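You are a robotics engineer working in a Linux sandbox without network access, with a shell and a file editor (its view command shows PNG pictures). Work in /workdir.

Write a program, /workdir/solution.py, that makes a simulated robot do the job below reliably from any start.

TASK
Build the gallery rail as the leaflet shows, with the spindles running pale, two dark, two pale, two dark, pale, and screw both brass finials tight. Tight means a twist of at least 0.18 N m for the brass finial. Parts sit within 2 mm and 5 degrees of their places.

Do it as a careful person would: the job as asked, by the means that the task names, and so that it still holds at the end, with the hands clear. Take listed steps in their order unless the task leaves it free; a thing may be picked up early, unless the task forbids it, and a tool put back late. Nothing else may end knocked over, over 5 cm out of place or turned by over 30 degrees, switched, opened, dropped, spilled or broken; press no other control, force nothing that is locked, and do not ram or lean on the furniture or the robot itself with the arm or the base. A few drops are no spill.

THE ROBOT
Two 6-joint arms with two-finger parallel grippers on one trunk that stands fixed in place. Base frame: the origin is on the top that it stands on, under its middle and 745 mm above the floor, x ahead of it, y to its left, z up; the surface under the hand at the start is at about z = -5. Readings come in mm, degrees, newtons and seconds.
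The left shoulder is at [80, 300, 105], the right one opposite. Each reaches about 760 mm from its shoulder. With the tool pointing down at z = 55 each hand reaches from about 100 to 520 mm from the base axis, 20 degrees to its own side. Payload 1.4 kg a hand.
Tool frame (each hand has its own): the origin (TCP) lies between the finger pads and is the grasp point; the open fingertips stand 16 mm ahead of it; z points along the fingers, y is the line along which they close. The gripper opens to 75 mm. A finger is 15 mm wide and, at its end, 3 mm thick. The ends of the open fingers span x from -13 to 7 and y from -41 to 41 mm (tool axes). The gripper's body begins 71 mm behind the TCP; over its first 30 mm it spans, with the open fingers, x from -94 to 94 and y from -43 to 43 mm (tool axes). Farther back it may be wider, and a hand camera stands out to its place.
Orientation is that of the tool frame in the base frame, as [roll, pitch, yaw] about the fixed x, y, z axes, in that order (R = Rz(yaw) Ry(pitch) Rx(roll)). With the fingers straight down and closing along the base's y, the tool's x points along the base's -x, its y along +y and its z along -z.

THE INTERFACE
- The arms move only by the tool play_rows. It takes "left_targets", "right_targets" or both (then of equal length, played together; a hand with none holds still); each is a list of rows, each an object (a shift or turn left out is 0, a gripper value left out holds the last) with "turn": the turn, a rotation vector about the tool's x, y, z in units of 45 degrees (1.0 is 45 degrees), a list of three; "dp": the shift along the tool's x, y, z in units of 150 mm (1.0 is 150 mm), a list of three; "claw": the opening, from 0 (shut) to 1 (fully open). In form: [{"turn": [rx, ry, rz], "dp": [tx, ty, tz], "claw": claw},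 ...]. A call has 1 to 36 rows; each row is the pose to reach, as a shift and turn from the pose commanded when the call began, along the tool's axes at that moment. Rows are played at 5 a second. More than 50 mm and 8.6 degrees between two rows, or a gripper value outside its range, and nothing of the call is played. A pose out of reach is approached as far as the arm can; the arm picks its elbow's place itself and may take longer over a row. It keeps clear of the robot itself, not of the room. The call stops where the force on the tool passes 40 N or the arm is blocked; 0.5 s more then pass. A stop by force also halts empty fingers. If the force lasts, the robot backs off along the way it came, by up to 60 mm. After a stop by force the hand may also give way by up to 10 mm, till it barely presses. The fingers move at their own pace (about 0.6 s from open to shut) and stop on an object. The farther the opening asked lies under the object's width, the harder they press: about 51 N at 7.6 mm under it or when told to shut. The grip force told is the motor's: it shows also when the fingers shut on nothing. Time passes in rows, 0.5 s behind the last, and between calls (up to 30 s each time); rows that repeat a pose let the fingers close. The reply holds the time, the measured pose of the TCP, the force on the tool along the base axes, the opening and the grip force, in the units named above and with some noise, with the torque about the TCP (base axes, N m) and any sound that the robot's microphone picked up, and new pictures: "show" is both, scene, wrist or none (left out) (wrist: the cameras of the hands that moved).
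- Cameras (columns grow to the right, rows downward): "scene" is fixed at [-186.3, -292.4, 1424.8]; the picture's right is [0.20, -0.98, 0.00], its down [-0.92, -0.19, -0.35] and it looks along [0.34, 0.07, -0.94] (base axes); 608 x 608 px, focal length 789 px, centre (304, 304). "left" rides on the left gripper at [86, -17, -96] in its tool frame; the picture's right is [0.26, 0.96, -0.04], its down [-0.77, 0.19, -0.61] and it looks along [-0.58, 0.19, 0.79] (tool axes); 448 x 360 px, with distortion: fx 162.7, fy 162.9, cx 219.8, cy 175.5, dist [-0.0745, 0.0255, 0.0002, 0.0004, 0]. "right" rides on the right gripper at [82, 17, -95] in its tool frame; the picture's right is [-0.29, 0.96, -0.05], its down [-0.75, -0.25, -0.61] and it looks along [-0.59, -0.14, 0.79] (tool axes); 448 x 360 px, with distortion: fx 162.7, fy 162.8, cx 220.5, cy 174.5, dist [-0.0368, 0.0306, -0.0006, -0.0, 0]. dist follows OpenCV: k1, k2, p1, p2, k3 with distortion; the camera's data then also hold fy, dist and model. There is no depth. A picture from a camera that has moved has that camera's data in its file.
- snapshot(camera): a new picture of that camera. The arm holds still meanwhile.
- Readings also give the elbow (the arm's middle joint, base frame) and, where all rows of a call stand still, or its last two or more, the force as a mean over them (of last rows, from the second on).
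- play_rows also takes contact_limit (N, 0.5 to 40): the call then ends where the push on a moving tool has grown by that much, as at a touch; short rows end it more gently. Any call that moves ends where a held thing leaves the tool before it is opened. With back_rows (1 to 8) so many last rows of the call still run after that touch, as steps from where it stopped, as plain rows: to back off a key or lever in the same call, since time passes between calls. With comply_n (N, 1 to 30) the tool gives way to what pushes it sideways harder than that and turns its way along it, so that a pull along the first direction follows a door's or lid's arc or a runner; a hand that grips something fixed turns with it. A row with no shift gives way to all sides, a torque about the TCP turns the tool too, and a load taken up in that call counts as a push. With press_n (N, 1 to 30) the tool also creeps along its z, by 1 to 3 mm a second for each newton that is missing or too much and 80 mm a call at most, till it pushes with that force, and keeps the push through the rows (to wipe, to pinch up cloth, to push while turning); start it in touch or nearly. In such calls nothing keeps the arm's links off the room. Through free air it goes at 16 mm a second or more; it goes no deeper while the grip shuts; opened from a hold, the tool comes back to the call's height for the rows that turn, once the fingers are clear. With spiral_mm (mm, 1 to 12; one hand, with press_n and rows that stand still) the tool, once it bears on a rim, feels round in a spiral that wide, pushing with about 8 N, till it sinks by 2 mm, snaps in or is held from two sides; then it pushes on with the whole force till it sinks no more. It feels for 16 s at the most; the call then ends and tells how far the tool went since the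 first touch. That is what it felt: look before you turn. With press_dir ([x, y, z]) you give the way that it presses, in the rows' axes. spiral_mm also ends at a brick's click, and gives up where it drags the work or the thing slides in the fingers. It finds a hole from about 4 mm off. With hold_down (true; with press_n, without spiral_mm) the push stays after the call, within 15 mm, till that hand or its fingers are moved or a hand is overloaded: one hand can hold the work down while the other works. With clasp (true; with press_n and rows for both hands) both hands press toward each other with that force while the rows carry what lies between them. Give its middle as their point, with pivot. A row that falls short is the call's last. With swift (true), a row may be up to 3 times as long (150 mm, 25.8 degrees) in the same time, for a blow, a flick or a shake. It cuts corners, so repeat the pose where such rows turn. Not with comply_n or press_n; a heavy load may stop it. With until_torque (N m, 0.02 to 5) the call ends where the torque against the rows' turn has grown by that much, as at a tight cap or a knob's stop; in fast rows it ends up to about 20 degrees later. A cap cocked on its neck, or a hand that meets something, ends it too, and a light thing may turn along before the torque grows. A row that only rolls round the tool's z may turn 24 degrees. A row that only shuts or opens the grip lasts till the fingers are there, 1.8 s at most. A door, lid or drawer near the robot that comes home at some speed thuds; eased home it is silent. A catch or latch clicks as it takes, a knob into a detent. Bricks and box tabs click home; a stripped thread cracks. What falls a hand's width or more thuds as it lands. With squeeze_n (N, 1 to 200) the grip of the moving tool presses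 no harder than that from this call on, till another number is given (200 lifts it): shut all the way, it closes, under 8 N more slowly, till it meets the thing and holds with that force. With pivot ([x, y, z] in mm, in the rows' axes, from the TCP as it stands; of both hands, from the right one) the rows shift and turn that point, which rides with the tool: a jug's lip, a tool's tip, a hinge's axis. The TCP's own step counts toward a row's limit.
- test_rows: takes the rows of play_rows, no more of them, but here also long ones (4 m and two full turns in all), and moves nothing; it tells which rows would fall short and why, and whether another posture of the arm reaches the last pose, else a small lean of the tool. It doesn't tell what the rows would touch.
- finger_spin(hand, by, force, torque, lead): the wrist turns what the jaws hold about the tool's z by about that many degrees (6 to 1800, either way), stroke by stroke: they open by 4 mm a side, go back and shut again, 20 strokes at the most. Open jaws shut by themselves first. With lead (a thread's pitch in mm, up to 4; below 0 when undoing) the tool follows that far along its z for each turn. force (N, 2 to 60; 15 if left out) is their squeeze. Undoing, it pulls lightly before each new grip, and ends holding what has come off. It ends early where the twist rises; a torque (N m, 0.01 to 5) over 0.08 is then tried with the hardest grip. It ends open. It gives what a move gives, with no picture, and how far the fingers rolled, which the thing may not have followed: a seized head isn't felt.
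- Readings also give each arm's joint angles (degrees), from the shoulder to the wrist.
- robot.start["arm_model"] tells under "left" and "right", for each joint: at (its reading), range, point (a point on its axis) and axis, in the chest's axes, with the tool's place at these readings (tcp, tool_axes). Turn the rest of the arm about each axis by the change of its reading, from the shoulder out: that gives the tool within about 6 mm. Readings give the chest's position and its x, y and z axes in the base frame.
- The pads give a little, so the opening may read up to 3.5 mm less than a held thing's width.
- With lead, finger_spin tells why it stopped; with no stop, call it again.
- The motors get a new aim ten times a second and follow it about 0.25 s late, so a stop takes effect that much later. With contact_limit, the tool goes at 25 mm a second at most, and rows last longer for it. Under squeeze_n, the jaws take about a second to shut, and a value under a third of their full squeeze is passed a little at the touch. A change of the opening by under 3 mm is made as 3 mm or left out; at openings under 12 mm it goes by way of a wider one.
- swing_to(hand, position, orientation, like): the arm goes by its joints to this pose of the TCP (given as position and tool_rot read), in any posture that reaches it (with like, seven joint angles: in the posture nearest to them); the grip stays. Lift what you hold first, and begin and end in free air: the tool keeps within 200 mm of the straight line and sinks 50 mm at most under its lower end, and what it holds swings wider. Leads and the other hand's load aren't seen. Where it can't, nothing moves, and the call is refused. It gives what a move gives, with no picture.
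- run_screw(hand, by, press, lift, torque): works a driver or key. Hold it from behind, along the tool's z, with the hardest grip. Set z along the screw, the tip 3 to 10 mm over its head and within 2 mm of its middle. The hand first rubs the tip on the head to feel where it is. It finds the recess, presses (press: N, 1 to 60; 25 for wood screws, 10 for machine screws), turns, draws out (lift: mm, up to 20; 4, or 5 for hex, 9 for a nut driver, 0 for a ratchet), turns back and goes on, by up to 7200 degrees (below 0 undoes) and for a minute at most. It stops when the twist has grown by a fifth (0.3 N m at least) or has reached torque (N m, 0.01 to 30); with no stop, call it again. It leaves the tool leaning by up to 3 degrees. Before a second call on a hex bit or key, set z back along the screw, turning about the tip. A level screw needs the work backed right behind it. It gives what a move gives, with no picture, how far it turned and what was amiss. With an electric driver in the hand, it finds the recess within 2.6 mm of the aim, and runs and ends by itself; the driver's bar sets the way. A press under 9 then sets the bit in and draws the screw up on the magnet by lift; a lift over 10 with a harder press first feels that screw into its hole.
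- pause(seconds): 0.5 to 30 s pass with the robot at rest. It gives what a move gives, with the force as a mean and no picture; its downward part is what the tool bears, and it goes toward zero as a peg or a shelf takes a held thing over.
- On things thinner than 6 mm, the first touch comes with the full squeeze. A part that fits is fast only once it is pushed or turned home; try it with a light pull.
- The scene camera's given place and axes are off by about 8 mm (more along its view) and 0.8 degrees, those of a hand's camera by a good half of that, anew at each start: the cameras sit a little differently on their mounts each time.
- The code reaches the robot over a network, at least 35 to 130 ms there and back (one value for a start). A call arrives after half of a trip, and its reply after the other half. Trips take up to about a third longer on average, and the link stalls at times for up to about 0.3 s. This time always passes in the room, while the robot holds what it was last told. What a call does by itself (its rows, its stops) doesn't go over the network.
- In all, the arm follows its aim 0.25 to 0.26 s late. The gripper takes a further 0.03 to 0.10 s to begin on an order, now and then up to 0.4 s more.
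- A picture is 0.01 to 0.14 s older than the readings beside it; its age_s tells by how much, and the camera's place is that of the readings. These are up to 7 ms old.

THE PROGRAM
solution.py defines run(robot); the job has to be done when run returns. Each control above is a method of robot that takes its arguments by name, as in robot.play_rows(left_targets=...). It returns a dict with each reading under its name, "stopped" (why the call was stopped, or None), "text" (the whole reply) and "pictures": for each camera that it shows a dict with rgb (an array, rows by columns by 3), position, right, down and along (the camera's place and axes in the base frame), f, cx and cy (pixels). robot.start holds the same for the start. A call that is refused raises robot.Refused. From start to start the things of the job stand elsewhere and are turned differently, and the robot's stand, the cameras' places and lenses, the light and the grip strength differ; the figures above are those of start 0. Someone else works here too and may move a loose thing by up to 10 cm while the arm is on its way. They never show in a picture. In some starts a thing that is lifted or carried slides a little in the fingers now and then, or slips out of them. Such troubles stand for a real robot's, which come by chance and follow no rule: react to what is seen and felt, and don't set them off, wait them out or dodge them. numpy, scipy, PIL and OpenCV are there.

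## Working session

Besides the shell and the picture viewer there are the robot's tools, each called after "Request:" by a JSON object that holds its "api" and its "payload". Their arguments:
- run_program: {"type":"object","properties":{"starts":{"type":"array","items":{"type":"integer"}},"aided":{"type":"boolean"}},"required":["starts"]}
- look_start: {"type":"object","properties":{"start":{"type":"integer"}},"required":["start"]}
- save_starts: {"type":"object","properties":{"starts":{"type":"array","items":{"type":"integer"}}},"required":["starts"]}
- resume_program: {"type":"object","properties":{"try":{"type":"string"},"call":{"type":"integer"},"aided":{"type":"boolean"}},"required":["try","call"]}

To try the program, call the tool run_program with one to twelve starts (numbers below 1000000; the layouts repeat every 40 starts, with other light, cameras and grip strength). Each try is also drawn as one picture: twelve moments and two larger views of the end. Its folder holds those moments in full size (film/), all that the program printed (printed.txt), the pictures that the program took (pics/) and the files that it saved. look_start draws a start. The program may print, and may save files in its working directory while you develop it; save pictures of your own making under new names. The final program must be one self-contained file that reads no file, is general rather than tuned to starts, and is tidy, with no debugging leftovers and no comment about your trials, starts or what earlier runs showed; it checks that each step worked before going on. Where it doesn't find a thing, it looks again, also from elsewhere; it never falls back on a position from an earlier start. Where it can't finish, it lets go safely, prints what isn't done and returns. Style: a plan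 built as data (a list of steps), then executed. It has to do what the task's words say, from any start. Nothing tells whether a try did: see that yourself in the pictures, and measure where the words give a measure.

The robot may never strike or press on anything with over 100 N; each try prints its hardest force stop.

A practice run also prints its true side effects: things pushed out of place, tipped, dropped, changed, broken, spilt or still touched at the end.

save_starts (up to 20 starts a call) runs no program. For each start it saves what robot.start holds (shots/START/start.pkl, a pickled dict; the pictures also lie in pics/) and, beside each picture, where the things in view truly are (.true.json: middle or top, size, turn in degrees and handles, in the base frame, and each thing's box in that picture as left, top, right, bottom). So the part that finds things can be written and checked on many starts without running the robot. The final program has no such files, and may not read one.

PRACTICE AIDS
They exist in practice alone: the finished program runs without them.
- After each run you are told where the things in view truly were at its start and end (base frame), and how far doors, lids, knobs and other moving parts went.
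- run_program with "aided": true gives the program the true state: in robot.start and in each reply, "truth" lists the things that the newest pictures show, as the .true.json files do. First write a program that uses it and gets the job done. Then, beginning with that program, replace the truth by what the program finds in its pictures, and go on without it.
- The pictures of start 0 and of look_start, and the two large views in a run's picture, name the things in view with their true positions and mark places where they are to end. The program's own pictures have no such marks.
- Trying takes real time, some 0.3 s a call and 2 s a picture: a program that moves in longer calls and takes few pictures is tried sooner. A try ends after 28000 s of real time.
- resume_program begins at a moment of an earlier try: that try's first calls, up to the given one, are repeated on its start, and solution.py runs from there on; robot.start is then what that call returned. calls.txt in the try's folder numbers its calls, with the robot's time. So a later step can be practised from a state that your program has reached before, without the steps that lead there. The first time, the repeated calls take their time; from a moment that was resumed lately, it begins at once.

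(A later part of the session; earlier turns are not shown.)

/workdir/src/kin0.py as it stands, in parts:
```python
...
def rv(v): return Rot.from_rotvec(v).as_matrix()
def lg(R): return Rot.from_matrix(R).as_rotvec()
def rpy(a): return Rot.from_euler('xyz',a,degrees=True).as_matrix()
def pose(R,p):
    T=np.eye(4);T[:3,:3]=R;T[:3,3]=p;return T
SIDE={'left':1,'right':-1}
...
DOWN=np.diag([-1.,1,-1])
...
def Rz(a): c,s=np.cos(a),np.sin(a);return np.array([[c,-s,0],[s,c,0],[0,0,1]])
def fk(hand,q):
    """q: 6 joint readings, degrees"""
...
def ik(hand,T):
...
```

```bash
cd /workdir; R=runs/004_start9; ls $R; ls $R/pics | head -8; head -50 $R/printed.txt | cut -c1-200; head -5 $R/calls.txt; python3 -c "
from PIL import Image
import glob
fs=sorted(glob.glob('$R/pics/*_left.png'))[1:7]+sorted(glob.glob('$R/pics/*_right.png'))[1:7]
W=Image.new('RGB',(448*4,360*3))
for i,f in enumerate(fs): W.paste(Image.open(f),((i%4)*448,(i//4)*360))
W.save('v/a.png')"
```

```text
calls.txt
film
film.png
log.pkl
pics
printed.txt
solution.py
000_left.json
000_left.png
000_right.json
000_right.png
000_scene.json
000_scene.png
001_left.json
001_left.png
left [300. 300. 160.] dp [-0.4 -0.5 -7.5] dr [-0.1  1.5  0.1] dq [ 0.   1.   0.9 -0.5 -0.1  0.1] F [0.4, 0.0, 1.5]
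clock: 1.6
left_position: [299.6, 299.5, 152.5]
left_tool_rot: [-179.9, -1.5, -179.9]
left_contact_force: [0.4, 0.0, 1.5]
left_mean force: [0.61, -0.08, 0.32]
left_torque: [-0.01, -0.01, -0.02]
left_gripper_width: 74.9
left_grasp_force: 0.0
left_joint angles: [0.0, 4.0, 0.0, 94.5, 83.0, 89.9, 0.1]
left_elbow: [99.0, 299.9, 368.2]
right_position: [397.6, -296.7, 117.6]
right_tool_rot: [179.8, -2.1, -180.0]
right_contact_force: [0.1, 0.0, 1.1]
right_mean force: [0.16, -0.17, -0.18]
right_torque: [0.03, 0.01, -0.02]
right_gripper_width: 74.9
right_grasp_force: 0.0
right_joint angles: [0.4, 26.7, 0.0, 73.6, 81.8, 89.8, 0.4]
right_elbow: [199.0, -299.1, 340.9]
left joints allow a turn about the tool's z of: [120.0, -120.0]
chest position: [-0.0, 0.1, 105.0]
chest axes: [[1.0, 0.0, 0.0], [0.0, 1.0, 0.0], [0.0, 0.0, 1.0]]
left [344.2  46.4 172. ] dp [-1.9  1.7 -8.4] dr [-0.   1.2 -0.2] dq [-0.4  0.1  2.  -0.8 -0.6 -0.5] F [-1.3, 0.2, -1.3]
left [269.5 145.  162.1] dp [-0.4 -0.6 -6.5] dr [-0.2  2.   0.4] dq [-0.8  1.1  0.3 -0.1 -1.5  0. ] F [1.9, -0.6, 1.3]
left [364.2 128.4 171.6] dp [-1.5 -0.5 -7.7] dr [-0.1  1.4 -0.2] dq [-0.2  0.8  0.8 -0.2 -0.7 -0.2] F [0.9, -0.9, -0.2]
left [225.9  77.4 168.4] dp [ 1.   0.1 -4.5] dr [-0.   1.5  0.3] dq [-0.6  0.9  0.4 -0.1 -0.9 -0.1] F [1.5, 0.3, 0.2]
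left [354.2  49.9 173.6] dp [-1.8  0.9 -9.6] dr [ 0.2  1.1 -0.1] dq [-0.1  0.4  1.6 -0.9 -0.4 -0.2] F [-2.0, 0.1, -0.8]
left [344.7 -43.7 183. ] dp [-0.7  0.9 -6.6] dr [-0.2  1.6  0.4] dq [-0.5 -0.3  2.1 -0.9 -1.3  0.4] F [-4.3, 4.9, -4.8]
left [323.7 -13.6 165.9] dp [-1.1 -1.1 -8.3] dr [ 0.4  1.1 -0.3] dq [ 0.   0.9  0.5 -0.3 -0.6  0. ] F [1.1, -1.1, 0.2]
left [369.4   3.2 160.3] dp [-1.9 -1.5 -7.5] dr [ 0.   1.4 -0.2] dq [ 0.1  0.8  0.6 -0.2 -0.7  0.2] F [0.0, 0.0, 0.4]
left [308.  158.3 179.1] dp [-2.7 -1.2 -8.8] dr [-0.   1.8  0.2] dq [-0.2  0.7  1.3 -0.5 -0.9  0.2] F [-0.7, 0.3, -0.5]
left [236.5  -7.2 161.4] dp [-1.4  0.2 -3.5] dr [-0.2  1.4 -0. ] dq [-0.5  0.2  0.6 -0.2 -1.4 -0.2] F [0.5, 0.3, 0.4]
left [323.4  70.1 153.1] dp [-3.2 -1.3 -7.3] dr [-0.3  1.7  0.1] dq [-0.2  0.5  0.8 -0.3 -1.5  0.2] F [-0.5, 0.4, -0.4]
left [313.8 120.3 170.9] dp [-1.  -0.4 -8. ] dr [ 0.2  1.5 -0. ] dq [-0.2  1.1  0.7 -0.1 -0.5 -0.1] F [0.2, -0.9, 0.7]
left [274.4 137.8 151.1] dp [-2.4 -0.1 -7.1] dr [-0.2  1.7  0.7] dq [-0.5  0.6  1.1 -0.4 -1.1  0.4] F [-0.1, 1.1, -1.8]
left [237.7  33.7 153.7] dp [-2.2  0.7 -5. ] dr [-0.5  1.5  0.6] dq [-0.5 -0.2  1.3 -0.9 -1.5  0.1] F [0.4, 0.8, -0.7]
left [284.4 118.2 156.3] dp [-2.8 -1.3 -6.4] dr [-0.   1.9  0.2] dq [-0.2  0.9  0.1  0.2 -1.4  0.4] F [-0.2, -0.2, 0.8]
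left [359.  101.8 154.7] dp [-2.1  0.9 -8.5] dr [0.  1.2 0.2] dq [-0.2  0.2  1.5 -0.8 -0.6  0.2] F [-1.2, 0.4, -1.1]
left [320.5 120.1 156.5] dp [-2.1 -0.3 -8.2] dr [-0.   1.7 -0.1] dq [-0.2  0.9  0.8 -0.2 -0.7  0. ] F [-0.3, -0.4, 1.0]
left [316.9 186.2 164. ] dp [-2.   0.3 -8.4] dr [-0.4  1.8  0.5] dq [-0.6  0.7  0.9 -0.4 -1.4  0.1] F [0.1, 1.0, -1.0]
left [261.6  83.1 172.3] dp [-0.4  0.9 -6.8] dr [-0.   1.2 -0.1] dq [-0.5  0.3  1.2 -0.8 -0.8 -0.5] F [-0.5, 1.1, -0.9]
left [365.   59.1 183.5] dp [-2.7  0.8 -9.4] dr [0.  1.6 0.4] dq [-0.2  0.2  1.9 -0.7 -0.7  0.4] F [-0.5, -0.3, -1.2]
left [229.8 -46.4 158.5] dp [-0.8  0.7 -3.4] dr [-0.2  1.3  0.4] dq [-0.5 -0.1  1.2 -0.6 -1.3  0.1] F [0.1, 0.8, -0.7]
left [274.9 -44.8 175.6] dp [-0.3 -0.2 -7.1] dr [ 0.4  1.8 -0.3] dq [-0.6  0.9  0.   0.3 -1.7 -0.1] F [1.3, -1.4, 1.1]
left [300. 300. 160.] dp [-0.2 -0.2 -7.2] dr [ 0.   1.4 -0.2] dq [ 0.1  1.1  0.7 -0.5  0.  -0.1] F [1.3, -0.2, -0.2]
left [302. 300. 160.] dp [-2.1  0.1 -7.2] dr [ 0.   1.4 -0.1] dq [ 0.   0.7  1.2 -0.5  0.  -0.1] F [-0.1, 0.2, -0.3]
left [304. 300. 160.] dp [-2.9  0.  -7.4] dr [ 0.   1.4 -0.1] dq [ 0.   0.4  1.5 -0.5  0.  -0.1] F [-1.0, 0.4, -1.2]
left [306. 300. 160.] dp [-3.   0.2 -7.4] dr [ 0.   1.5 -0.1] dq [ 0.   0.4  1.6 -0.5  0.  -0.1] F [-0.7, 1.1, 0.0]
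left [304. 300. 160.] dp [-1.1  0.5 -7.4] dr [ 0.   1.4 -0.1] dq [-0.1  0.8  1.1 -0.5  0.  -0.1] F [0.4, -0.4, 0.0]
1 1.6 s play_rows
2 4.0 s play_rows
3 6.2 s play_rows
4 10.1 s play_rows
5 11.9 s play_rows
```

View /workdir/v/a.png

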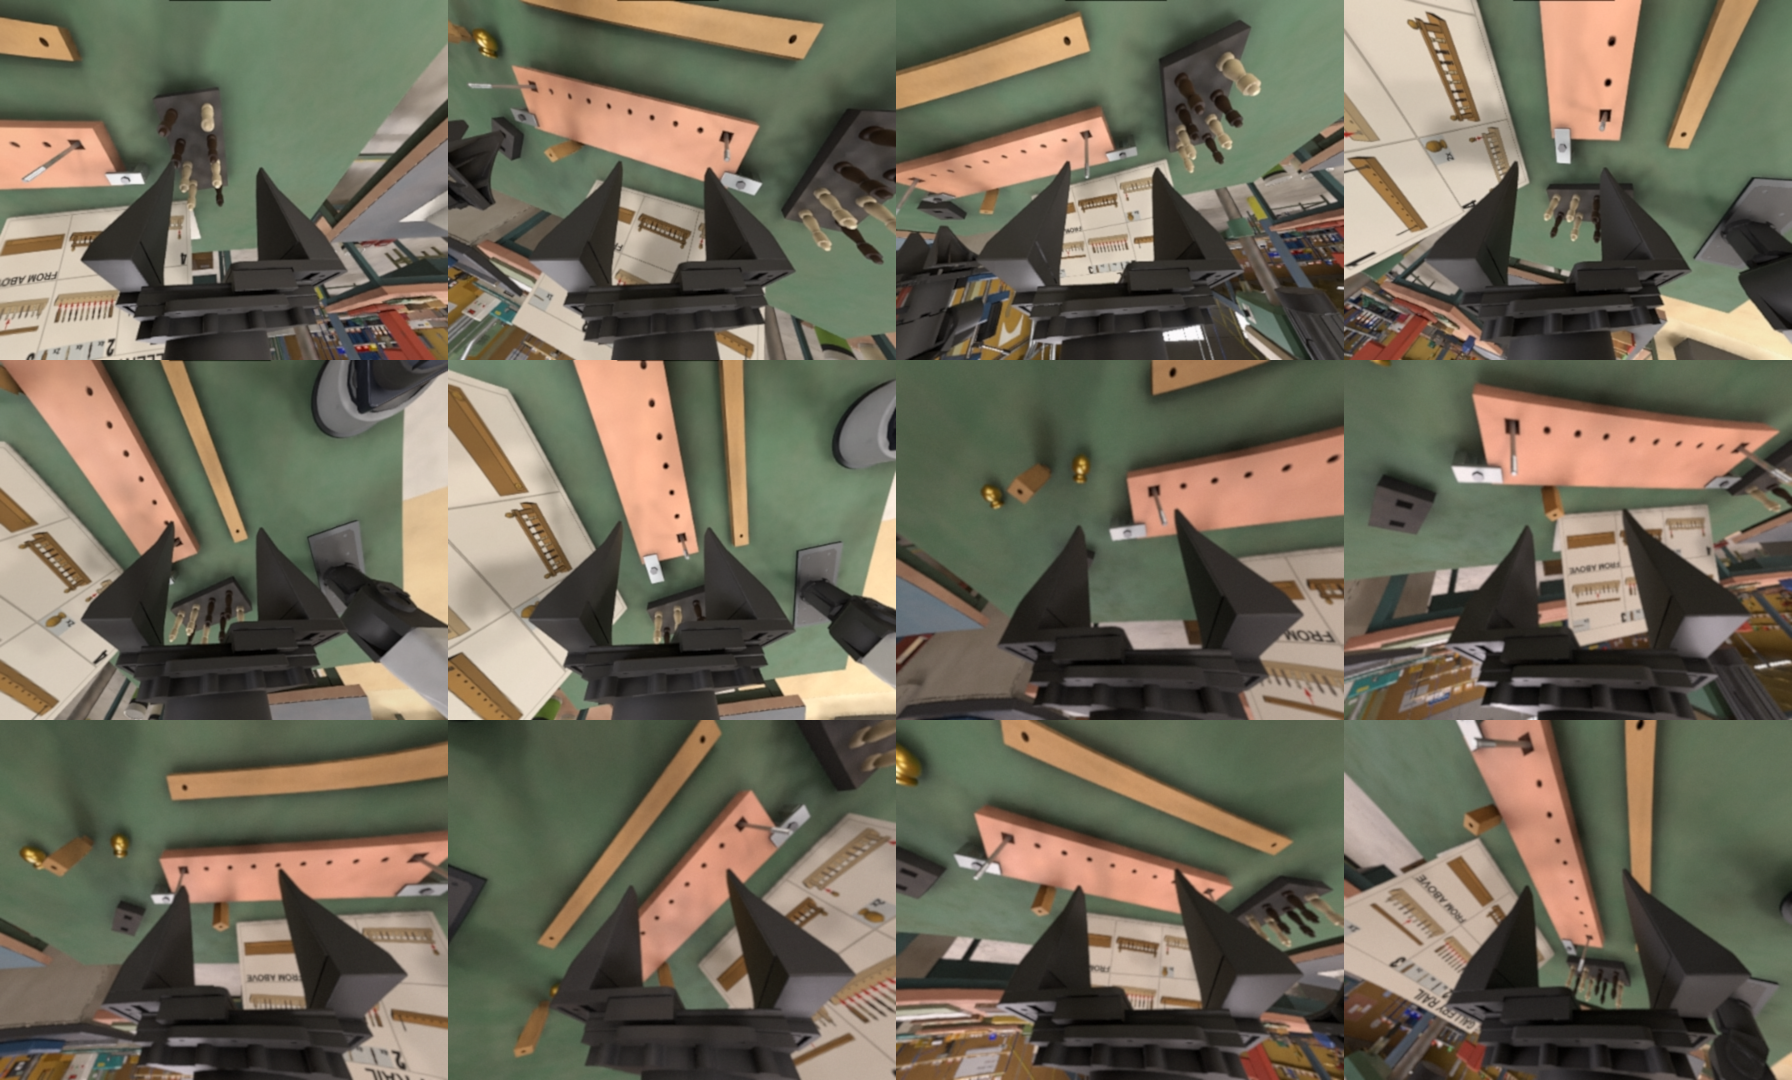

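```bash
cd /workdir; cat > t.py <<'E'
import sys;sys.path.insert(0,'src')
from kin0 import *
import pickle
np.set_printoptions(suppress=True,linewidth=200,precision=2)
D=pickle.load(open('runs/004_start9/log.pkl','rb'));st=D['start']
print([k for k in D['log'][0]['rep']], D['log'][0]['rep']['pictures']['left'].keys())
for h in SIDE:
    c0=pose(DOWN,np.array(st[h+'_position'])+[3,0,10]); m0=pose(rpy(st[h+'_tool_rot']),st[h+'_position'])
    G=m0@np.linalg.inv(c0)
    for e in [e for e in D['log'] if e['hand']==h][:26]:
        T=G@e['cmd'];r=e['rep'];M=pose(rpy(r[h+'_tool_rot']),r[h+'_position']);q=np.delete(r[h+'_joint angles'],2)
        qc=ik(h,T);F=fk(h,q)
        s=''
        if h in r['pictures']:
            p=r['pictures'][h];C=pose(np.array([p['right'],p['down'],p['along']]).T,p['position']);X=np.linalg.inv(M)@C
            s=str(X[:3,3])+str(np.degrees(lg(X[:3,:3])))
        print(h,M[:3,3]-T[:3,3],np.degrees(lg(M[:3,:3]@T[:3,:3].T)),q-qc if qc is not None else None,F[:3,3]-M[:3,3],s)
E
python3 t.py
```

```text
['stopped', 'text', 'clock', 'left_position', 'left_tool_rot', 'left_contact_force', 'left_mean force', 'left_torque', 'left_gripper_width', 'left_grasp_force', 'left_joint angles', 'left_elbow', 'right_position', 'right_tool_rot', 'right_contact_force', 'right_mean force', 'right_torque', 'right_gripper_width', 'right_grasp_force', 'right_joint angles', 'right_elbow', "left joints allow a turn about the tool's z of", 'chest position', 'chest axes', 'truth', 'pictures'] dict_keys(['position', 'right', 'down', 'along', 'f', 'cx', 'cy', 'fy', 'dist', 'model', 'age_s', 'rgb'])
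left [ 1.45 -0.4  -0.26] [ 0.  -0.1  0. ] [ 0.05  0.16 -0.1  -0.16  0.    0.05] [-0.28  0.13 -0.13] [ 81.88 -18.72 -92.26][-36.83 -27.67  79.67]
left [-0.78  1.71 -0.35] [ 0.07 -0.42 -0.31] [-0.11 -0.52  0.72 -0.29  0.25 -0.4 ] [ 0.02  0.44 -0.03] [ 82.04 -18.94 -92.65][-36.78 -27.6   79.7 ]
left [ 1.14 -0.44 -0.41] [-0.08  0.37  0.33] [-0.28  0.46 -0.35  0.1  -0.29  0.11] [ 0.07 -0.09  0.08] [ 82.05 -18.71 -92.39][-36.76 -27.67  79.66]
left [-0.31 -0.58  0.99] [ 0.04 -0.19 -0.32] [ 0.09 -0.05 -0.06  0.   -0.04 -0.25] [-0.04 -0.05 -0.37] [ 81.99 -18.67 -92.06][-36.71 -27.56  79.74]
left [2.15 0.28 0.31] [ 0.07 -0.12  0.22] [-0.25  0.17 -0.27 -0.05  0.07 -0.07] [-0.01 -0.1   0.3 ] [ 81.73 -18.63 -92.21][-36.75 -27.61  79.75]
left [-0.76  0.88 -1.26] [ 0.28 -0.46 -0.24] [ 0.11 -0.42  0.61 -0.5   0.37 -0.15] [-0.02 -0.35  0.4 ] [ 82.06 -19.17 -92.45][-36.74 -27.55  79.69]
left [-0.08  0.88  1.28] [-0.14  0.01  0.3 ] [-0.11 -0.36  0.38 -0.08 -0.01  0.3 ] [-0.1   0.22 -0.3 ] [ 82.02 -19.06 -92.  ][-36.79 -27.67  79.68]
left [ 0.03 -1.08 -0.89] [ 0.46 -0.48 -0.4 ] [ 0.38  0.27 -0.3   0.1   0.62 -0.27] [-0.03 -0.02  0.09] [ 81.49 -18.98 -92.43][-36.75 -27.58  79.66]
left [-0.58 -1.56  1.19] [ 0.14 -0.21 -0.32] [ 0.34  0.1  -0.31  0.19  0.25 -0.08] [-0.35 -0.03 -0.63] [ 81.83 -18.83 -92.14][-36.71 -27.69  79.63]
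left [-1.61 -1.16 -1.54] [0.09 0.24 0.13] [ 0.21 -0.02  0.39 -0.16 -0.04  0.37] [0.3  0.21 0.02] [ 81.56 -18.78 -92.24][-36.76 -27.7   79.7 ]
left [-0.12  0.37  1.48] [-0.15 -0.19 -0.13] [ 0.03 -0.29  0.07  0.04  0.07 -0.18] [-0.24  0.34 -0.25] [ 81.85 -18.62 -92.62][-36.75 -27.67  79.7 ]
left [-1.61 -1.22  0.21] [-0.18  0.14  0.04] [ 0.18 -0.09  0.03  0.   -0.19  0.25] [ 0.23  0.13 -0.03] [ 82.13 -18.82 -92.3 ][-36.9  -27.72  79.67]
left [ 0.24 -0.38 -0.65] [ 0.25 -0.07 -0.15] [ 0.14  0.26 -0.14  0.04  0.26 -0.01] [ 0.22  0.17 -0.19] [ 81.93 -19.32 -92.24][-36.78 -27.56  79.66]
left [-0.61  0.06 -0.82] [-0.13  0.11  0.59] [-0.12 -0.1   0.39 -0.18 -0.12  0.55] [ 0.04  0.12 -0.37] [ 81.71 -19.03 -92.27][-36.75 -27.62  79.65]
left [-0.69  0.95 -0.01] [-0.39 -0.12  0.53] [-0.08 -0.62  0.76 -0.52 -0.03  0.44] [ 0.26 -0.1  -0.01] [ 81.64 -19.16 -92.19][-36.9  -27.69  79.65]
left [-1.2  -1.12  0.13] [0.09 0.26 0.05] [ 0.25  0.3  -0.39  0.38  0.    0.32] [ 0.31 -0.03  0.16] [ 81.77 -18.69 -92.27][-36.85 -27.64  79.69]
left [-0.45  0.91  0.07] [ 0.11 -0.41  0.11] [ 0.12 -0.49  0.56 -0.46  0.32  0.18] [-0.04 -0.49  0.21] [ 81.47 -18.96 -92.25][-36.83 -27.68  79.65]
left [-0.51 -0.27 -0.75] [ 0.08  0.06 -0.24] [-0.01  0.1   0.11 -0.09 -0.08 -0.23] [ 0.24  0.14 -0.21] [ 81.84 -18.89 -92.45][-36.71 -27.56  79.75]
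left [-0.42  0.37 -0.86] [-0.26  0.23  0.41] [-0.22  0.    0.15 -0.07 -0.27  0.26] [ 0.09  0.11 -0.22] [ 81.89 -18.99 -92.18][-36.95 -27.66  79.67]
left [ 0.73  1.06 -1.  ] [ 0.06 -0.39 -0.23] [ 0.01 -0.31  0.47 -0.53  0.36 -0.25] [ 0.11 -0.33  0.31] [ 82.05 -18.82 -92.23][-36.8  -27.69  79.71]
left [-1.91  0.75 -0.76] [0.15 0.01 0.27] [ 0.09 -0.51  0.81 -0.28  0.15  0.28] [-0.09 -0.1  -0.01] [ 81.6  -18.85 -92.55][-36.67 -27.63  79.69]
left [0.45 0.96 1.32] [-0.09 -0.27  0.32] [-0.07 -0.45  0.39 -0.3   0.16  0.21] [-0.02 -0.2  -0.22] [ 82.01 -18.95 -92.03][-36.79 -27.66  79.69]
left [ 0.51 -0.07 -1.16] [ 0.47  0.24 -0.39] [-0.1   0.51 -0.41  0.43 -0.23 -0.45] [-0.01 -0.05 -0.56] [ 81.88 -18.89 -92.1 ][-36.87 -27.67  79.63]
left [ 1.65 -0.1   0.04] [ 0.1 -0.2 -0.3] [ 0.15  0.26 -0.3  -0.16  0.1  -0.15] [ 0.35 -0.14 -0.12] [ 81.51 -18.88 -92.14][-36.78 -27.64  79.69]
left [-0.25  0.2   0.1 ] [ 0.1 -0.2 -0.2] [ 0.05 -0.18  0.16 -0.18  0.1  -0.15] [ 0.25 -0.02 -0.12] 
left [-1.05  0.1  -0.05] [ 0.1 -0.2 -0.2] [ 0.06 -0.42  0.42 -0.2   0.1  -0.14] [-0.03  0.08  0.02] 
right [ 1.29  0.21 -0.73] [-0.  0. -0.] [ 0.04  0.26 -0.04 -0.22 -0.01  0.04] [ 0.02 -0.01 -0.35] [ 86.83  17.03 -95.48][-25.85 -38.48  98.06]
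right [ 0.05 -1.19 -0.52] [-0.26  0.06 -0.46] [-0.01 -0.08  0.12 -0.03  0.29  0.25] [-0.31  0.41  0.18] [ 87.04  17.04 -95.42][-25.83 -38.49  98.  ]
right [1.05 0.73 0.97] [ 0.25 -0.6   0.27] [ 0.11 -0.23 -0.07 -0.38  0.02 -0.2 ] [ 0.17  0.17 -0.04] [ 86.55  16.78 -95.24][-25.86 -38.47  98.08]
right [-0.61 -1.53  0.41] [-0.23 -0.11 -0.08] [-0.   -0.18  0.05  0.33  0.26 -0.07] [-0.07 -0.04 -0.36] [ 86.44  17.09 -95.21][-25.92 -38.48  98.03]
right [-0.36  0.72 -2.28] [-0.23  0.45 -0.21] [ 0.07  0.37  0.12 -0.01 -0.07  0.35] [-0.13 -0.13  0.26] [ 86.58  16.95 -95.5 ][-25.8  -38.55  97.99]
right [-0.41  0.98 -1.28] [ 0.09  0.26 -0.15] [ 0.06  0.2   0.05 -0.14 -0.2   0.25] [-0.01  0.05 -0.02] [ 86.65  17.33 -95.45][-25.76 -38.42  98.09]
right [-0.2  -0.54 -0.58] [-0.04 -0.41 -0.3 ] [ 0.08 -0.68  1.18 -0.88  0.34  0.31] [-0.17 -0.11 -0.13] [ 86.91  17.04 -95.52][-25.79 -38.49  98.02]
right [-0.59  0.84  0.24] [0.07 0.01 0.26] [ 0.26  0.02 -0.06 -0.   -0.07  0.02] [-0.23  0.31  0.05] [ 86.96  16.77 -95.44][-25.99 -38.48  98.07]
right [-1.95 -0.1  -0.96] [-0.25 -0.01 -0.24] [ 0.27 -0.39  0.52 -0.24  0.42  0.45] [ 0.56 -0.09 -0.  ] [ 86.42  16.91 -95.33][-26.01 -38.45  98.  ]
right [-1.19  1.26 -0.36] [ 0.3  -0.06  0.14] [ 0.2  -0.22  0.3  -0.26 -0.25  0.18] [-0.02  0.29  0.31] [ 86.41  17.05 -95.79][-25.82 -38.52  98.05]
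right [0.68 0.41 0.23] [ 0.18 -0.17  0.14] [-0.06 -0.01  0.   -0.16 -0.07 -0.17] [-0.17 -0.15 -0.12] [ 86.59  17.08 -95.48][-25.92 -38.5   98.08]
right [0.   0.85 0.24] [-0.07 -0.52  0.04] [ 0.2  -0.3   0.24 -0.52  0.2   0.21] [ 0.25  0.01 -0.15] [ 86.38  17.02 -95.28][-25.96 -38.38  98.1 ]
right [ 0.16  1.23 -0.99] [ 0.09  0.45 -0.21] [-0.06  0.43 -0.22  0.09 -0.4   0.23] [-0.3  -0.01 -0.26] [ 86.59  16.9  -95.61][-25.88 -38.51  98.  ]
right [0.2  2.02 1.06] [ 0.23 -0.1  -0.31] [ 0.32  0.22 -0.37  0.06 -0.03  0.6 ] [-0.26 -0.09 -0.2 ] [ 86.8   16.84 -95.36][-25.74 -38.4   98.03]
right [-0.61 -0.24 -1.17] [-0.02 -0.31  0.19] [ 0.11 -0.31  0.38 -0.44  0.23 -0.09] [0.29 0.06 0.4 ] [ 86.9   17.07 -95.49][-25.96 -38.41  98.1 ]
right [-0.69  0.67 -0.11] [0.09 0.03 0.38] [ 0.02  0.08 -0.   -0.03 -0.16 -0.27] [ 0.42 -0.18  0.03] [ 86.4   17.07 -95.42][-25.9  -38.41  98.09]
right [ 0.36  0.15 -0.69] [ 0.42 -0.5  -0.16] [ 0.02 -0.59  0.89 -0.92 -0.01  0.15] [-0.36  0.01  0.02] [ 86.82  17.12 -95.42][-25.87 -38.47  98.12]
right [-0.15 -0.39 -4.33] [-0.5   0.58 -0.23] [-0.16  0.53  0.13  0.15 -0.17  0.21] [ 0.44 -0.12 -0.23] [ 86.4   16.63 -95.61][-25.72 -38.44  97.98]
right [ 0.94  1.73 -0.65] [ 0.12 -0.37 -0.01] [ 0.16  0.16 -0.03 -0.5   0.28  0.21] [0.39 0.29 0.24] [ 86.84  17.33 -95.36][-25.91 -38.54  98.06]
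right [-0.33  1.28 -1.49] [ 0.18 -0.02  0.  ] [ 0.23  0.13  0.22 -0.29 -0.14  0.32] [-0.13  0.06 -0.23] [ 86.49  16.81 -95.51][-25.79 -38.37  98.1 ]
right [-1.32 -0.3  -1.49] [-0.46 -0.04  0.48] [ 0.25 -0.25  0.51 -0.2   0.35 -0.29] [-0.25  0.    0.  ] [ 86.56  16.88 -95.6 ][-25.89 -38.39  98.06]
right [-0.05 -0.03 -0.21] [-0.38  0.07 -0.01] [ 0.26 -0.05 -0.06 -0.08  0.43  0.27] [ 0.23 -0.13 -0.04] [ 86.61  17.09 -95.48][-26.02 -38.46  98.05]
right [-0.79 -0.46 -1.45] [0.32 0.21 0.32] [-0.27 -0.37  0.72 -0.5  -0.44 -0.42] [ 0.09 -0.34 -0.43] [ 86.66  16.87 -95.54][-25.89 -38.55  98.08]
right [-0.51  0.01 -1.53] [-0.4  -0.2  -0.09] [ 0.24 -0.34  0.66 -0.52  0.39  0.34] [-0.07  0.09  0.04] [ 86.91  16.92 -95.48][-25.83 -38.51  98.03]
right [-1.01 -0.19 -1.05] [-0.4  -0.2   0.01] [ 0.24 -0.37  0.72 -0.44  0.39  0.24] [-0.15  0.21 -0.4 ] 
right [-0.81 -0.09 -0.47] [-0.4  -0.2   0.01] [ 0.24 -0.31  0.48 -0.37  0.39  0.24] [ 0.29  0.12 -0.31] 
```

```bash
cd /workdir; R=runs/004_start9; python3 -c "
from PIL import Image
import glob
fs=sorted(glob.glob('$R/pics/*_left.png'))
W=Image.new('RGB',(1792,900))
W.paste(Image.open(fs[1]).crop((0,60,280,240)).resize((1400,900),Image.BICUBIC),(0,0))
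W.paste(Image.open(fs[4]).crop((185,20,263,200)).resize((390,900),Image.BICUBIC),(1400,0))
W.save('v/a.png')"
```

```text
(no output)
```

View /workdir/v/a.png

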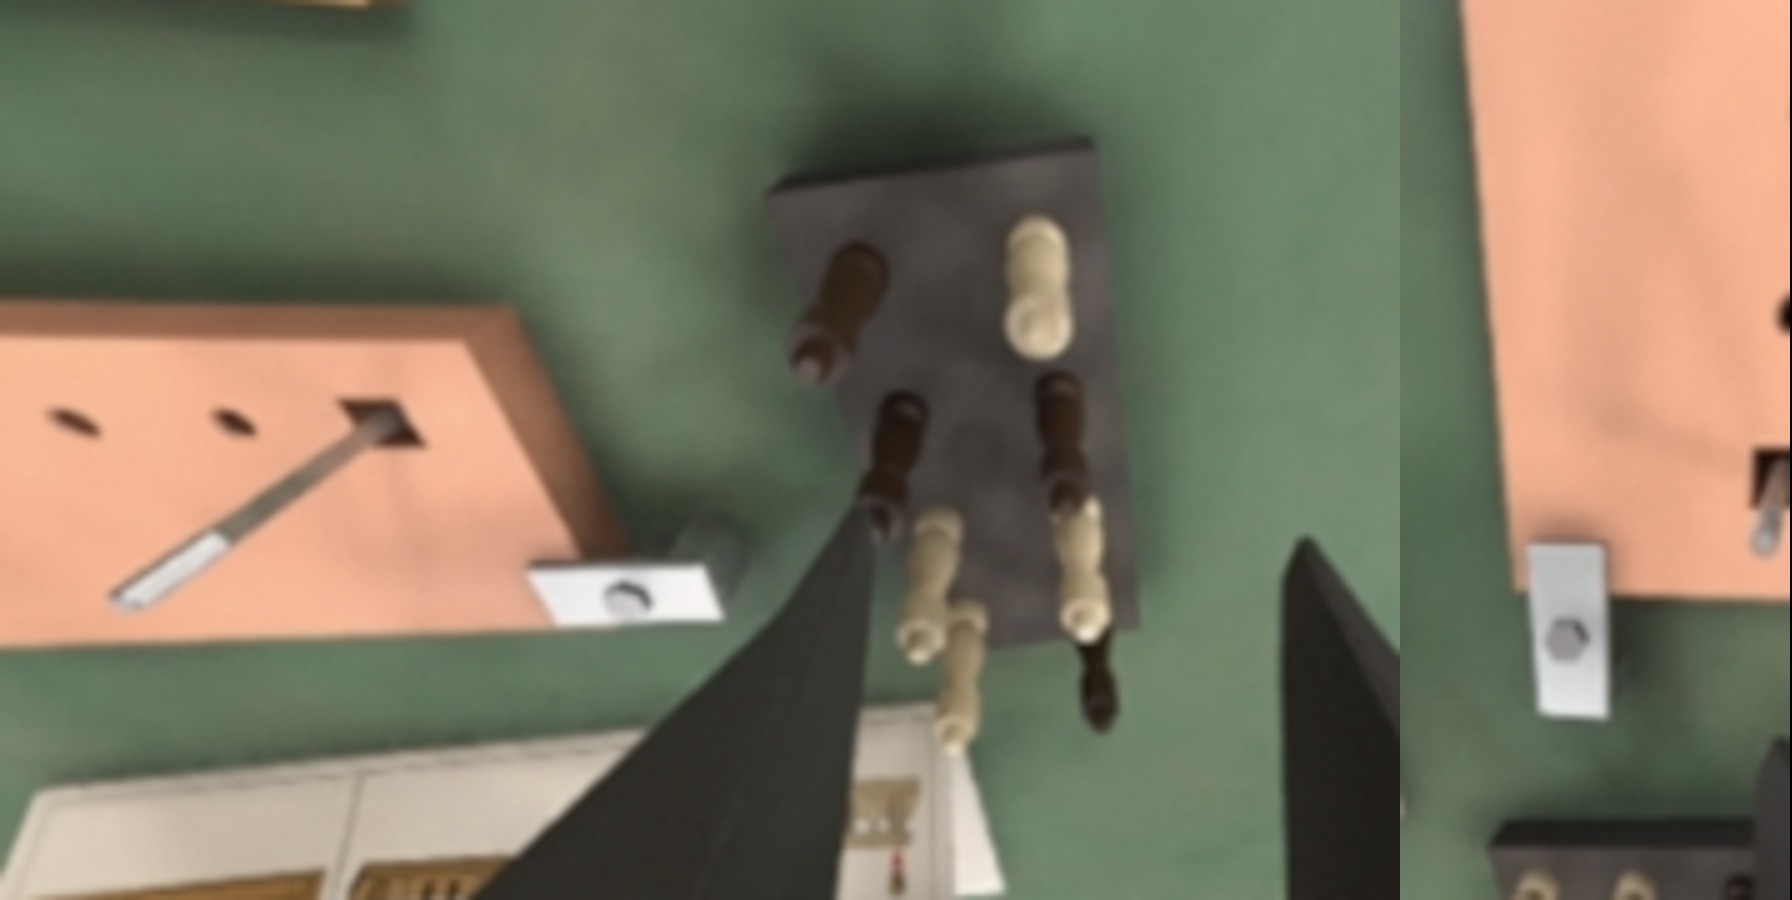

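```bash
cd /workdir; cat > src/cam0.py <<'E'
import cv2
from scipy import ndimage as ndi
class Cam:
    def __init__(s,p,T=None):
        s.rgb=p['rgb'];s.f=np.array([p['f'],p.get('fy',p['f'])]);s.c=np.array([p['cx'],p['cy']])
        s.k=np.array(p.get('dist',np.zeros(5)),float)
        R=np.array([p['right'],p['down'],p['along']]).T;u,_,v=np.linalg.svd(R)
        s.read=pose(u@v,p['position']);s.T=s.read.copy() if T is None else T
        s.img=s.rgb.astype(np.float32)
    def lens(s,X):
        z=np.maximum(X[...,2:],1e-3);n=X[...,:2]/z;r=np.minimum((n*n).sum(-1,keepdims=True),4.0)
        k1,k2,p1,p2,k3=s.k;x,y=n[...,:1],n[...,1:]
        d=n*(1+r*(k1+r*(k2+r*k3)))+np.concatenate([2*p1*x*y+p2*(r+2*x*x),p1*(r+2*y*y)+2*p2*x*y],-1)
        return d*s.f+s.c+PIX
    def proj(s,P,T=None):
        T=s.T if T is None else T
        return s.lens((np.asarray(P,float)-T[:3,3])@T[:3,:3])
    def ray(s,uv,T=None):
        T=s.T if T is None else T
        uv=np.asarray(uv,float);n=(uv-s.c-PIX)/s.f
        for _ in range(15):
            X=np.concatenate([n,np.ones_like(n[...,:1])],-1);n=n+(uv-s.lens(X))/s.f*0.8
        X=np.concatenate([n,np.ones_like(n[...,:1])],-1)
        return (X/np.linalg.norm(X,axis=-1,keepdims=True))@T[:3,:3].T
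    def onz(s,uv,z):
        d=s.ray(uv);o=s.T[:3,3];return o+d*((z-o[2])/d[...,2:])
    def sample(s,uv,img=None):
        img=s.img if img is None else img
        sh=uv.shape[:-1];m=uv.reshape(-1,2).astype(np.float32);n=len(m);w=1000;pad=(-n)%w
        m=np.concatenate([m,np.zeros((pad,2),np.float32)]).reshape(-1,w,2)
        o=cv2.remap(img,m[...,0],m[...,1],cv2.INTER_LINEAR,borderMode=cv2.BORDER_REPLICATE)
        return o.reshape((-1,)+img.shape[2:])[:n].reshape(sh+img.shape[2:])
PIX=0.0
E
cat > t.py <<'E'
exec(open('src/kin0.py').read());exec(open('src/cam0.py').read())
import pickle
from PIL import Image
np.set_printoptions(suppress=True,linewidth=200,precision=2)
D=pickle.load(open('runs/004_start9/log.pkl','rb'));st=D['start']
c=Cam(st['pictures']['scene'])
P=c.onz(np.array([[384,411],[405,443],[572,680],[345,397],[274,452],[472,765],[560,520]])/2+[100,50],np.array([19,19,19,19,11,11,19])[:,None]);print(P)
print(np.linalg.norm(P[1]-P[2])/7,np.linalg.norm(P[1]-P[0]),np.linalg.norm(P[4]-P[5]))
# ortho
for i,c in enumerate([Cam(st['pictures']['scene'])]+[Cam(D['log'][k]['rep']['pictures']['left']) for k in (1,7)]):
    g=np.stack(np.meshgrid(np.arange(250,-350,-.5),np.arange(480,180,-.5)),-1)[...,::-1]
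    g=np.concatenate([g,np.full(g.shape[:2]+(1,),19)],-1)
    o=c.sample(c.proj(g)).astype(np.uint8)
    ims=[o] if i==0 else ims+[o]
Image.fromarray(np.concatenate(ims[:2],0)).save('v/a.png')
E
python3 t.py
```

```text
[[ 302.35   97.86   19.  ]
 [ 300.95   58.74   19.  ]
 [ 300.   -217.53   19.  ]
 [ 278.61  131.5    19.  ]
 [ 191.02  124.63   11.  ]
 [ 181.3  -228.92   11.  ]
 [ 380.36  -88.13   19.  ]]
39.46744567626267 39.13849276939255 353.6799748342138
```

View /workdir/v/a.png

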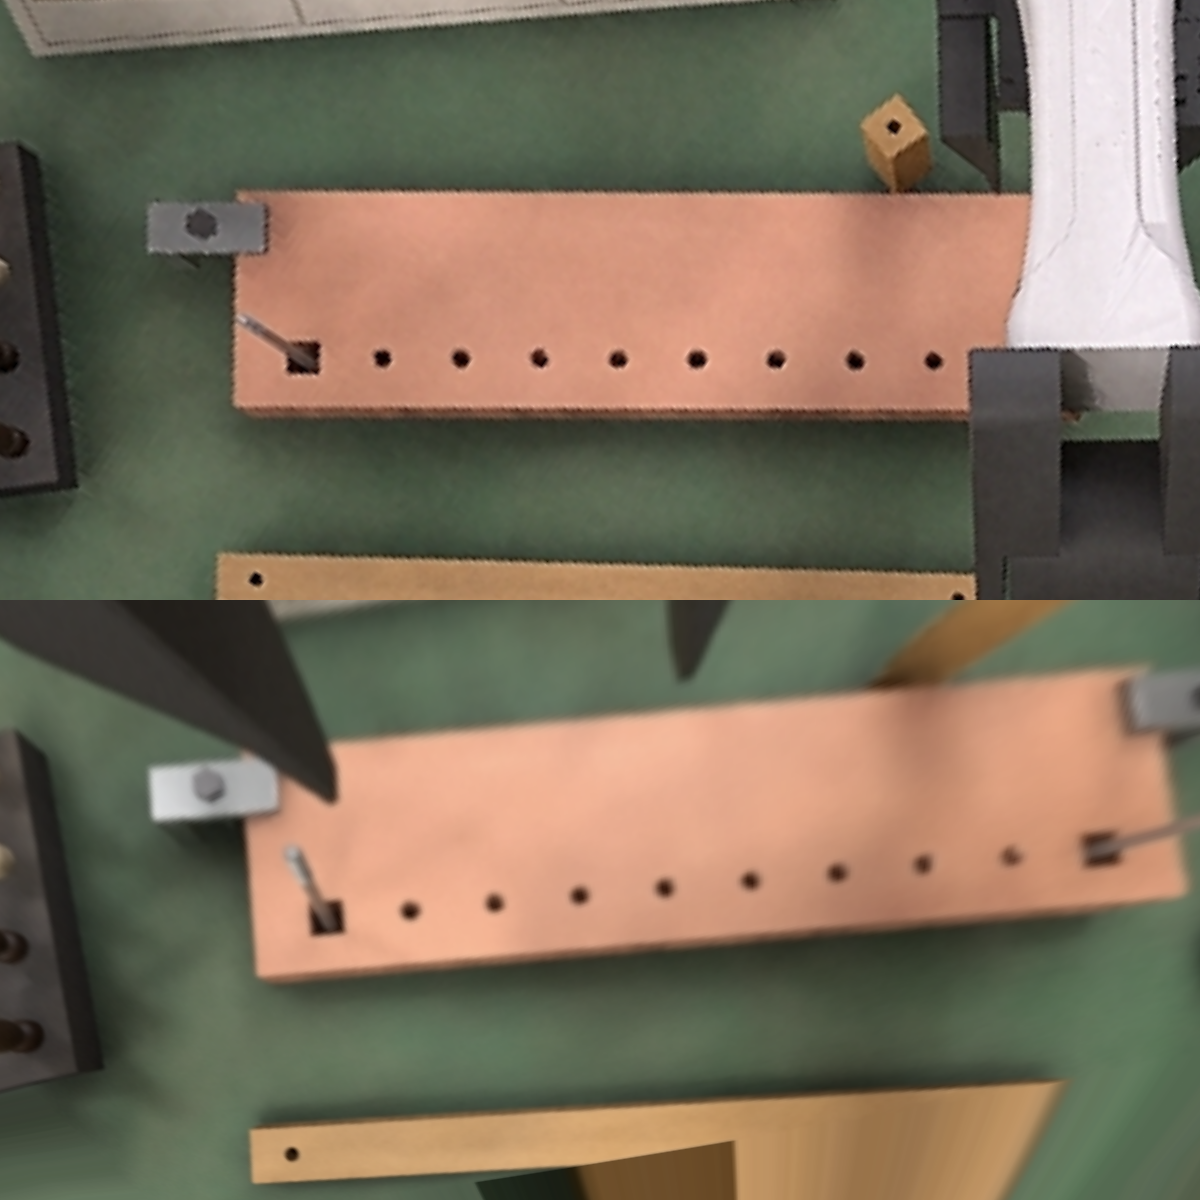

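```bash
cd /workdir; cat > src/fit0.py <<'E'
from scipy.optimize import least_squares
def seg(a,b,n,out):
    a,b=np.array(a,float),np.array(b,float);t=(np.arange(n)[:,None]+.5)/n
    return a+(b-a)*t,np.tile(np.array(out,float),(n,1))
def board_edges(P):
    L,F,B,pitch,rh,mh,ro=P[:7]
    E=[seg([-L,F,0],[L,F,0],40,[0,-1,0]),seg([-L+25,B,0],[L-25,B,0],36,[0,1,0]),seg([-L,F,0],[-L,45,0],10,[-1,0,0]),seg([L,F,0],[L,45,0],10,[1,0,0])]
    a=np.arange(8)*np.pi/4;u=np.stack([np.cos(a),np.sin(a),0*a],1)
    for i in range(8): E.append((u*rh+[(i-3.5)*pitch,0,0],-u))
    for x in(-ro,ro):
        for k in range(4):
            R=Rz(k*np.pi/2);p,n=seg([-mh*.8,mh,0],[mh*.8,mh,0],3,[0,-1,0]);E.append((p@R.T+[x,0,0],n@R.T))
    return np.concatenate([e[0] for e in E]),np.concatenate([e[1] for e in E])
def wig(T,x): return T@pose(rv(x[:3]),x[3:6])
def normals(c,T,P,N):
    uv=c.proj(P,T);t=c.proj(P+np.cross(N,[0,0,1])*.1,T)-uv;n=np.stack([t[:,1],-t[:,0]],1);n/=np.linalg.norm(n,axis=1,keepdims=True)+1e-12
    n*=np.sign(((c.proj(P+N*.1,T)-uv)*n).sum(1,keepdims=True));return uv,n
def valid(c,T,P,uv,mask):
    X=(P-T[:3,3])@T[:3,:3]
    ok=(X[:,2]>20)&(np.hypot(X[:,0],X[:,1])<1.95*X[:,2])&(uv[:,0]>3)&(uv[:,1]>3)&(uv[:,0]<c.rgb.shape[1]-4)&(uv[:,1]<c.rgb.shape[0]-4)
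    return ok&(c.sample(uv,mask)<.01)
def search(c,img,uv,n,rng):
    s=np.arange(-rng-1,rng+1.01,.25);v=c.sample(uv[:,None]+n[:,None]*s[None,:,None],img)
    g=ndi.gaussian_filter1d(v,2,axis=1,order=1)*-4;g=g[:,4:-4];s=s[4:-4]
    i=np.argmax(g*np.exp(-.5*(s/rng)**2*.7),1);r=np.arange(len(i))
    for _ in range(4):
        i=np.clip(i,1,len(s)-2);i=i+(g[r,i+1]>g[r,i])*1-(g[r,i-1]>g[r,i])*1
    ok=(i>0)&(i<len(s)-1);i=np.clip(i,1,len(s)-2)
    a,b,d=g[r,i-1],g[r,i],g[r,i+1];o=np.clip(.5*(a-d)/np.minimum(a-2*b+d,-1e-6),-1,1)
    return s[i]+o*.25,b*ok
E
cat > cal1.py <<'E'
for f in('kin0','cam0','fit0'): exec(open(f'src/{f}.py').read())
import pickle,sys
from PIL import Image
np.set_printoptions(suppress=True,linewidth=200,precision=2)
D=pickle.load(open('runs/004_start9/log.pkl','rb'));st=D['start']
B=pose(Rz(np.radians(-90.2)),[320,-70,19]);Bi=np.linalg.inv(B)
G=[215,-25,85,40,4.5,8.5,180];P,N=board_edges(G)
rng=np.random.default_rng(0);out=[];ims=[]
for h in SIDE:
    es=[e for e in D['log'] if e['hand']==h and h in e['rep']['pictures']]
    mx=np.percentile([e['rep']['pictures'][h]['rgb'].max(2) for e in es],80,axis=0)
    mask=cv2.dilate(((mx<75)|(np.arange(360)[:,None]>265)).astype(np.float32),np.ones((7,7)))
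    prev=np.zeros(6)
    for e in es:
        c=Cam(e['rep']['pictures'][h]);T0=Bi@c.read;red=c.img[...,0].copy()
        wood=np.clip((c.img[...,0]-c.img[...,1]-15)/30,0,1)*np.clip((red-130)/60,0,1)
        mu=np.zeros(6);sd=np.array([.06]*3+[5.]*3)
        for it,dl in enumerate([8,6,5,4,3,2,2,1.5]):
            X=mu+sd*rng.normal(size=(700,6));Rs=T0[:3,:3]@rv(X[:,:3]);ps=T0[:3,3]+X[:,3:]@T0[:3,:3].T
            w=cv2.GaussianBlur(wood,(0,0),dl/2)*(1-mask)
            d=np.where(np.arange(len(P))<96,dl*1.5,2.5)[:,None]
            sc=0
            ua=c.lens(np.einsum('npi,nij->npj',(P-N*d)[None]-ps[:,None],Rs));ub=c.lens(np.einsum('npi,nij->npj',(P+N*d)[None]-ps[:,None],Rs))
            ins=(ua>0).all(-1)&(ua<[448,360]).all(-1)&(c.sample(ub,mask)<.1)
            sc=((c.sample(ua,w)-c.sample(ub,w))*ins).sum(1)
            b=X[np.argsort(-sc)[:40]];mu=b.mean(0);sd=b.std(0)*1.1+[.002,.002,.002,.3,.3,.3]
        T=wig(T0,mu)
        for r in(5,3,2,2,2):
            uv,n=normals(c,T,P,N);o,g=search(c,red,uv,n,r);ok=valid(c,T,P,uv,mask)&(g>6);tg=uv+n*o[:,None]
            f=lambda x:np.r_[((c.proj(P[ok],wig(T,x))-tg[ok])*n[ok]).sum(1),x[3:]/50]
            s=least_squares(f,np.zeros(6),loss='cauchy',f_scale=.4,x_scale=[.01]*3+[1]*3);T=wig(T,s.x)
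        Tw=B@T
        print(h,ok.sum(),np.median(abs(s.fun)).round(2),Tw[:3,3]-c.read[:3,3],np.degrees(lg(Tw[:3,:3]@c.read[:3,:3].T)))
        out.append(dict(h=h,c=c,T=T,ok=ok,tg=tg,n=n,rep=e['rep'],res=np.median(abs(s.fun)),mask=mask))
pickle.dump([{k:(v if k!='c' else None) for k,v in o.items()} for o in out],open('cal1.pkl','wb'))
E
time python3 cal1.py
```

```text
left 64 0.07 [-8.16 28.89 -8.46] [ 1.15 -0.61 -5.98]
left 180 0.14 [-11.4   23.63 -15.04] [ 1.2  -2.7  -5.01]
left 172 0.12 [-4.59 24.98 -4.59] [ 2.86 -1.34 -4.65]
left 61 0.09 [-23.52  11.81 -12.09] [ 2.66 -0.33 -5.05]
left 112 0.1 [-26.44  20.   -10.52] [ 0.56 -2.47 -5.32]
left 115 0.12 [-25.36  14.06 -10.62] [ 0.85 -1.6  -5.28]
left 154 0.15 [-0.5  21.22 -8.89] [ 2.18 -2.69 -4.51]
left 182 0.14 [ -6.66  21.9  -13.35] [ 2.66 -3.44 -4.41]
left 105 0.17 [-23.68 -19.13 -17.61] [ 2.02 -2.71 -5.01]
left 176 0.1 [-3.14 23.41 -5.85] [ 2.11 -1.56 -5.3 ]
left 167 0.12 [-13.23  25.53 -12.01] [ 2.09 -1.93 -4.93]
left 96 0.08 [ 2.5  13.04 -2.18] [ 2.18 -1.83 -5.22]
left 69 0.11 [-26.82  16.57 -10.84] [ 1.38 -0.99 -5.54]
left 137 0.13 [-7.93 27.97 -8.94] [ 1.85 -1.41 -5.26]
left 115 0.1 [ 0.9  20.98 -4.14] [ 1.87 -1.17 -5.2 ]
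left 178 0.11 [ 2.97 10.8   2.82] [ 2.83 -1.97 -4.66]
left 105 0.12 [ 5.43 11.79 -3.75] [ 1.71 -2.9  -4.75]
left 83 0.14 [-27.26  12.82 -15.66] [ 2.51 -2.51 -4.7 ]
left 34 0.05 [ 0.18 14.32 -2.95] [ 2.78 -1.43 -4.69]
left 135 0.13 [-12.89  27.7   -8.53] [ 1.73 -1.03 -5.29]
left 163 0.14 [-13.16  23.09 -14.47] [ 2.41 -2.65 -4.86]
left 94 0.11 [ 6.18  5.66 -4.77] [-0.24 -2.47 -4.35]
left 133 0.12 [ 3.24 10.69  0.35] [ 2.65 -3.35 -3.78]
left 65 0.07 [-8.83 29.17 -8.27] [ 1.23 -0.72 -6.02]
right 103 0.14 [-0.43  9.68 -6.57] [0.38 1.04 1.81]
right 183 0.16 [-0.34 14.83 -3.38] [-1.17  1.    1.09]
right 166 0.15 [ 0.03 11.68 -7.17] [-0.94  0.55  1.42]
right 117 0.15 [ -4.36   9.42 -16.01] [-1.55 -0.81  1.08]
right 152 0.13 [ 1.   15.01 -6.7 ] [-1.5   0.38  1.33]
right 172 0.14 [ 1.61 23.42  0.24] [-2.62  1.3   1.  ]
right 85 0.08 [-1.3  23.17 -5.51] [-1.98  0.28  1.65]
right 120 0.13 [ -9.89   5.99 -12.24] [-1.28 -0.16  1.85]
right 115 0.11 [ -4.53   9.43 -12.71] [-1.35 -0.07  1.22]
right 182 0.11 [-2.39 11.6  -9.1 ] [-1.23  0.13  1.56]
right 108 0.15 [ -9.65   5.72 -10.01] [-0.86 -0.03  1.71]
right 124 0.14 [ -1.88   8.84 -12.03] [-0.48  1.1   1.48]
right 114 0.1 [ -3.07   7.72 -15.93] [-1.66 -0.79  1.52]
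right 177 0.11 [ 0.31 21.4  -1.92] [-1.8   1.07  1.44]
right 141 0.15 [ -9.43   7.6  -12.87] [-0.58 -0.26  1.57]
right 111 0.13 [-11.49   8.61 -14.34] [-1.2  -0.45  1.57]
right 147 0.2 [-4.4   6.51 -9.77] [-0.92  0.7   1.64]
right 82 0.12 [ 0.94 16.18 -4.29] [-2.49 -0.02  1.15]
right 159 0.11 [ -7.59   5.6  -13.92] [-1.55 -0.58  1.86]
right 113 0.11 [ 2.07 19.08 -2.96] [-1.62  1.15  1.22]
right 89 0.13 [-8.2   7.02 -7.99] [-0.38  0.62  1.95]
right 105 0.12 [-6.85 10.61 -9.48] [-0.19  0.62  1.45]
right 135 0.11 [-6.71  3.74 -9.81] [-1.54 -0.25  1.92]
right 99 0.12 [-1.82 10.87 -8.02] [0.07 0.56 1.68]
real	0m15.769s
user	0m15.939s
sys	0m0.449s
```

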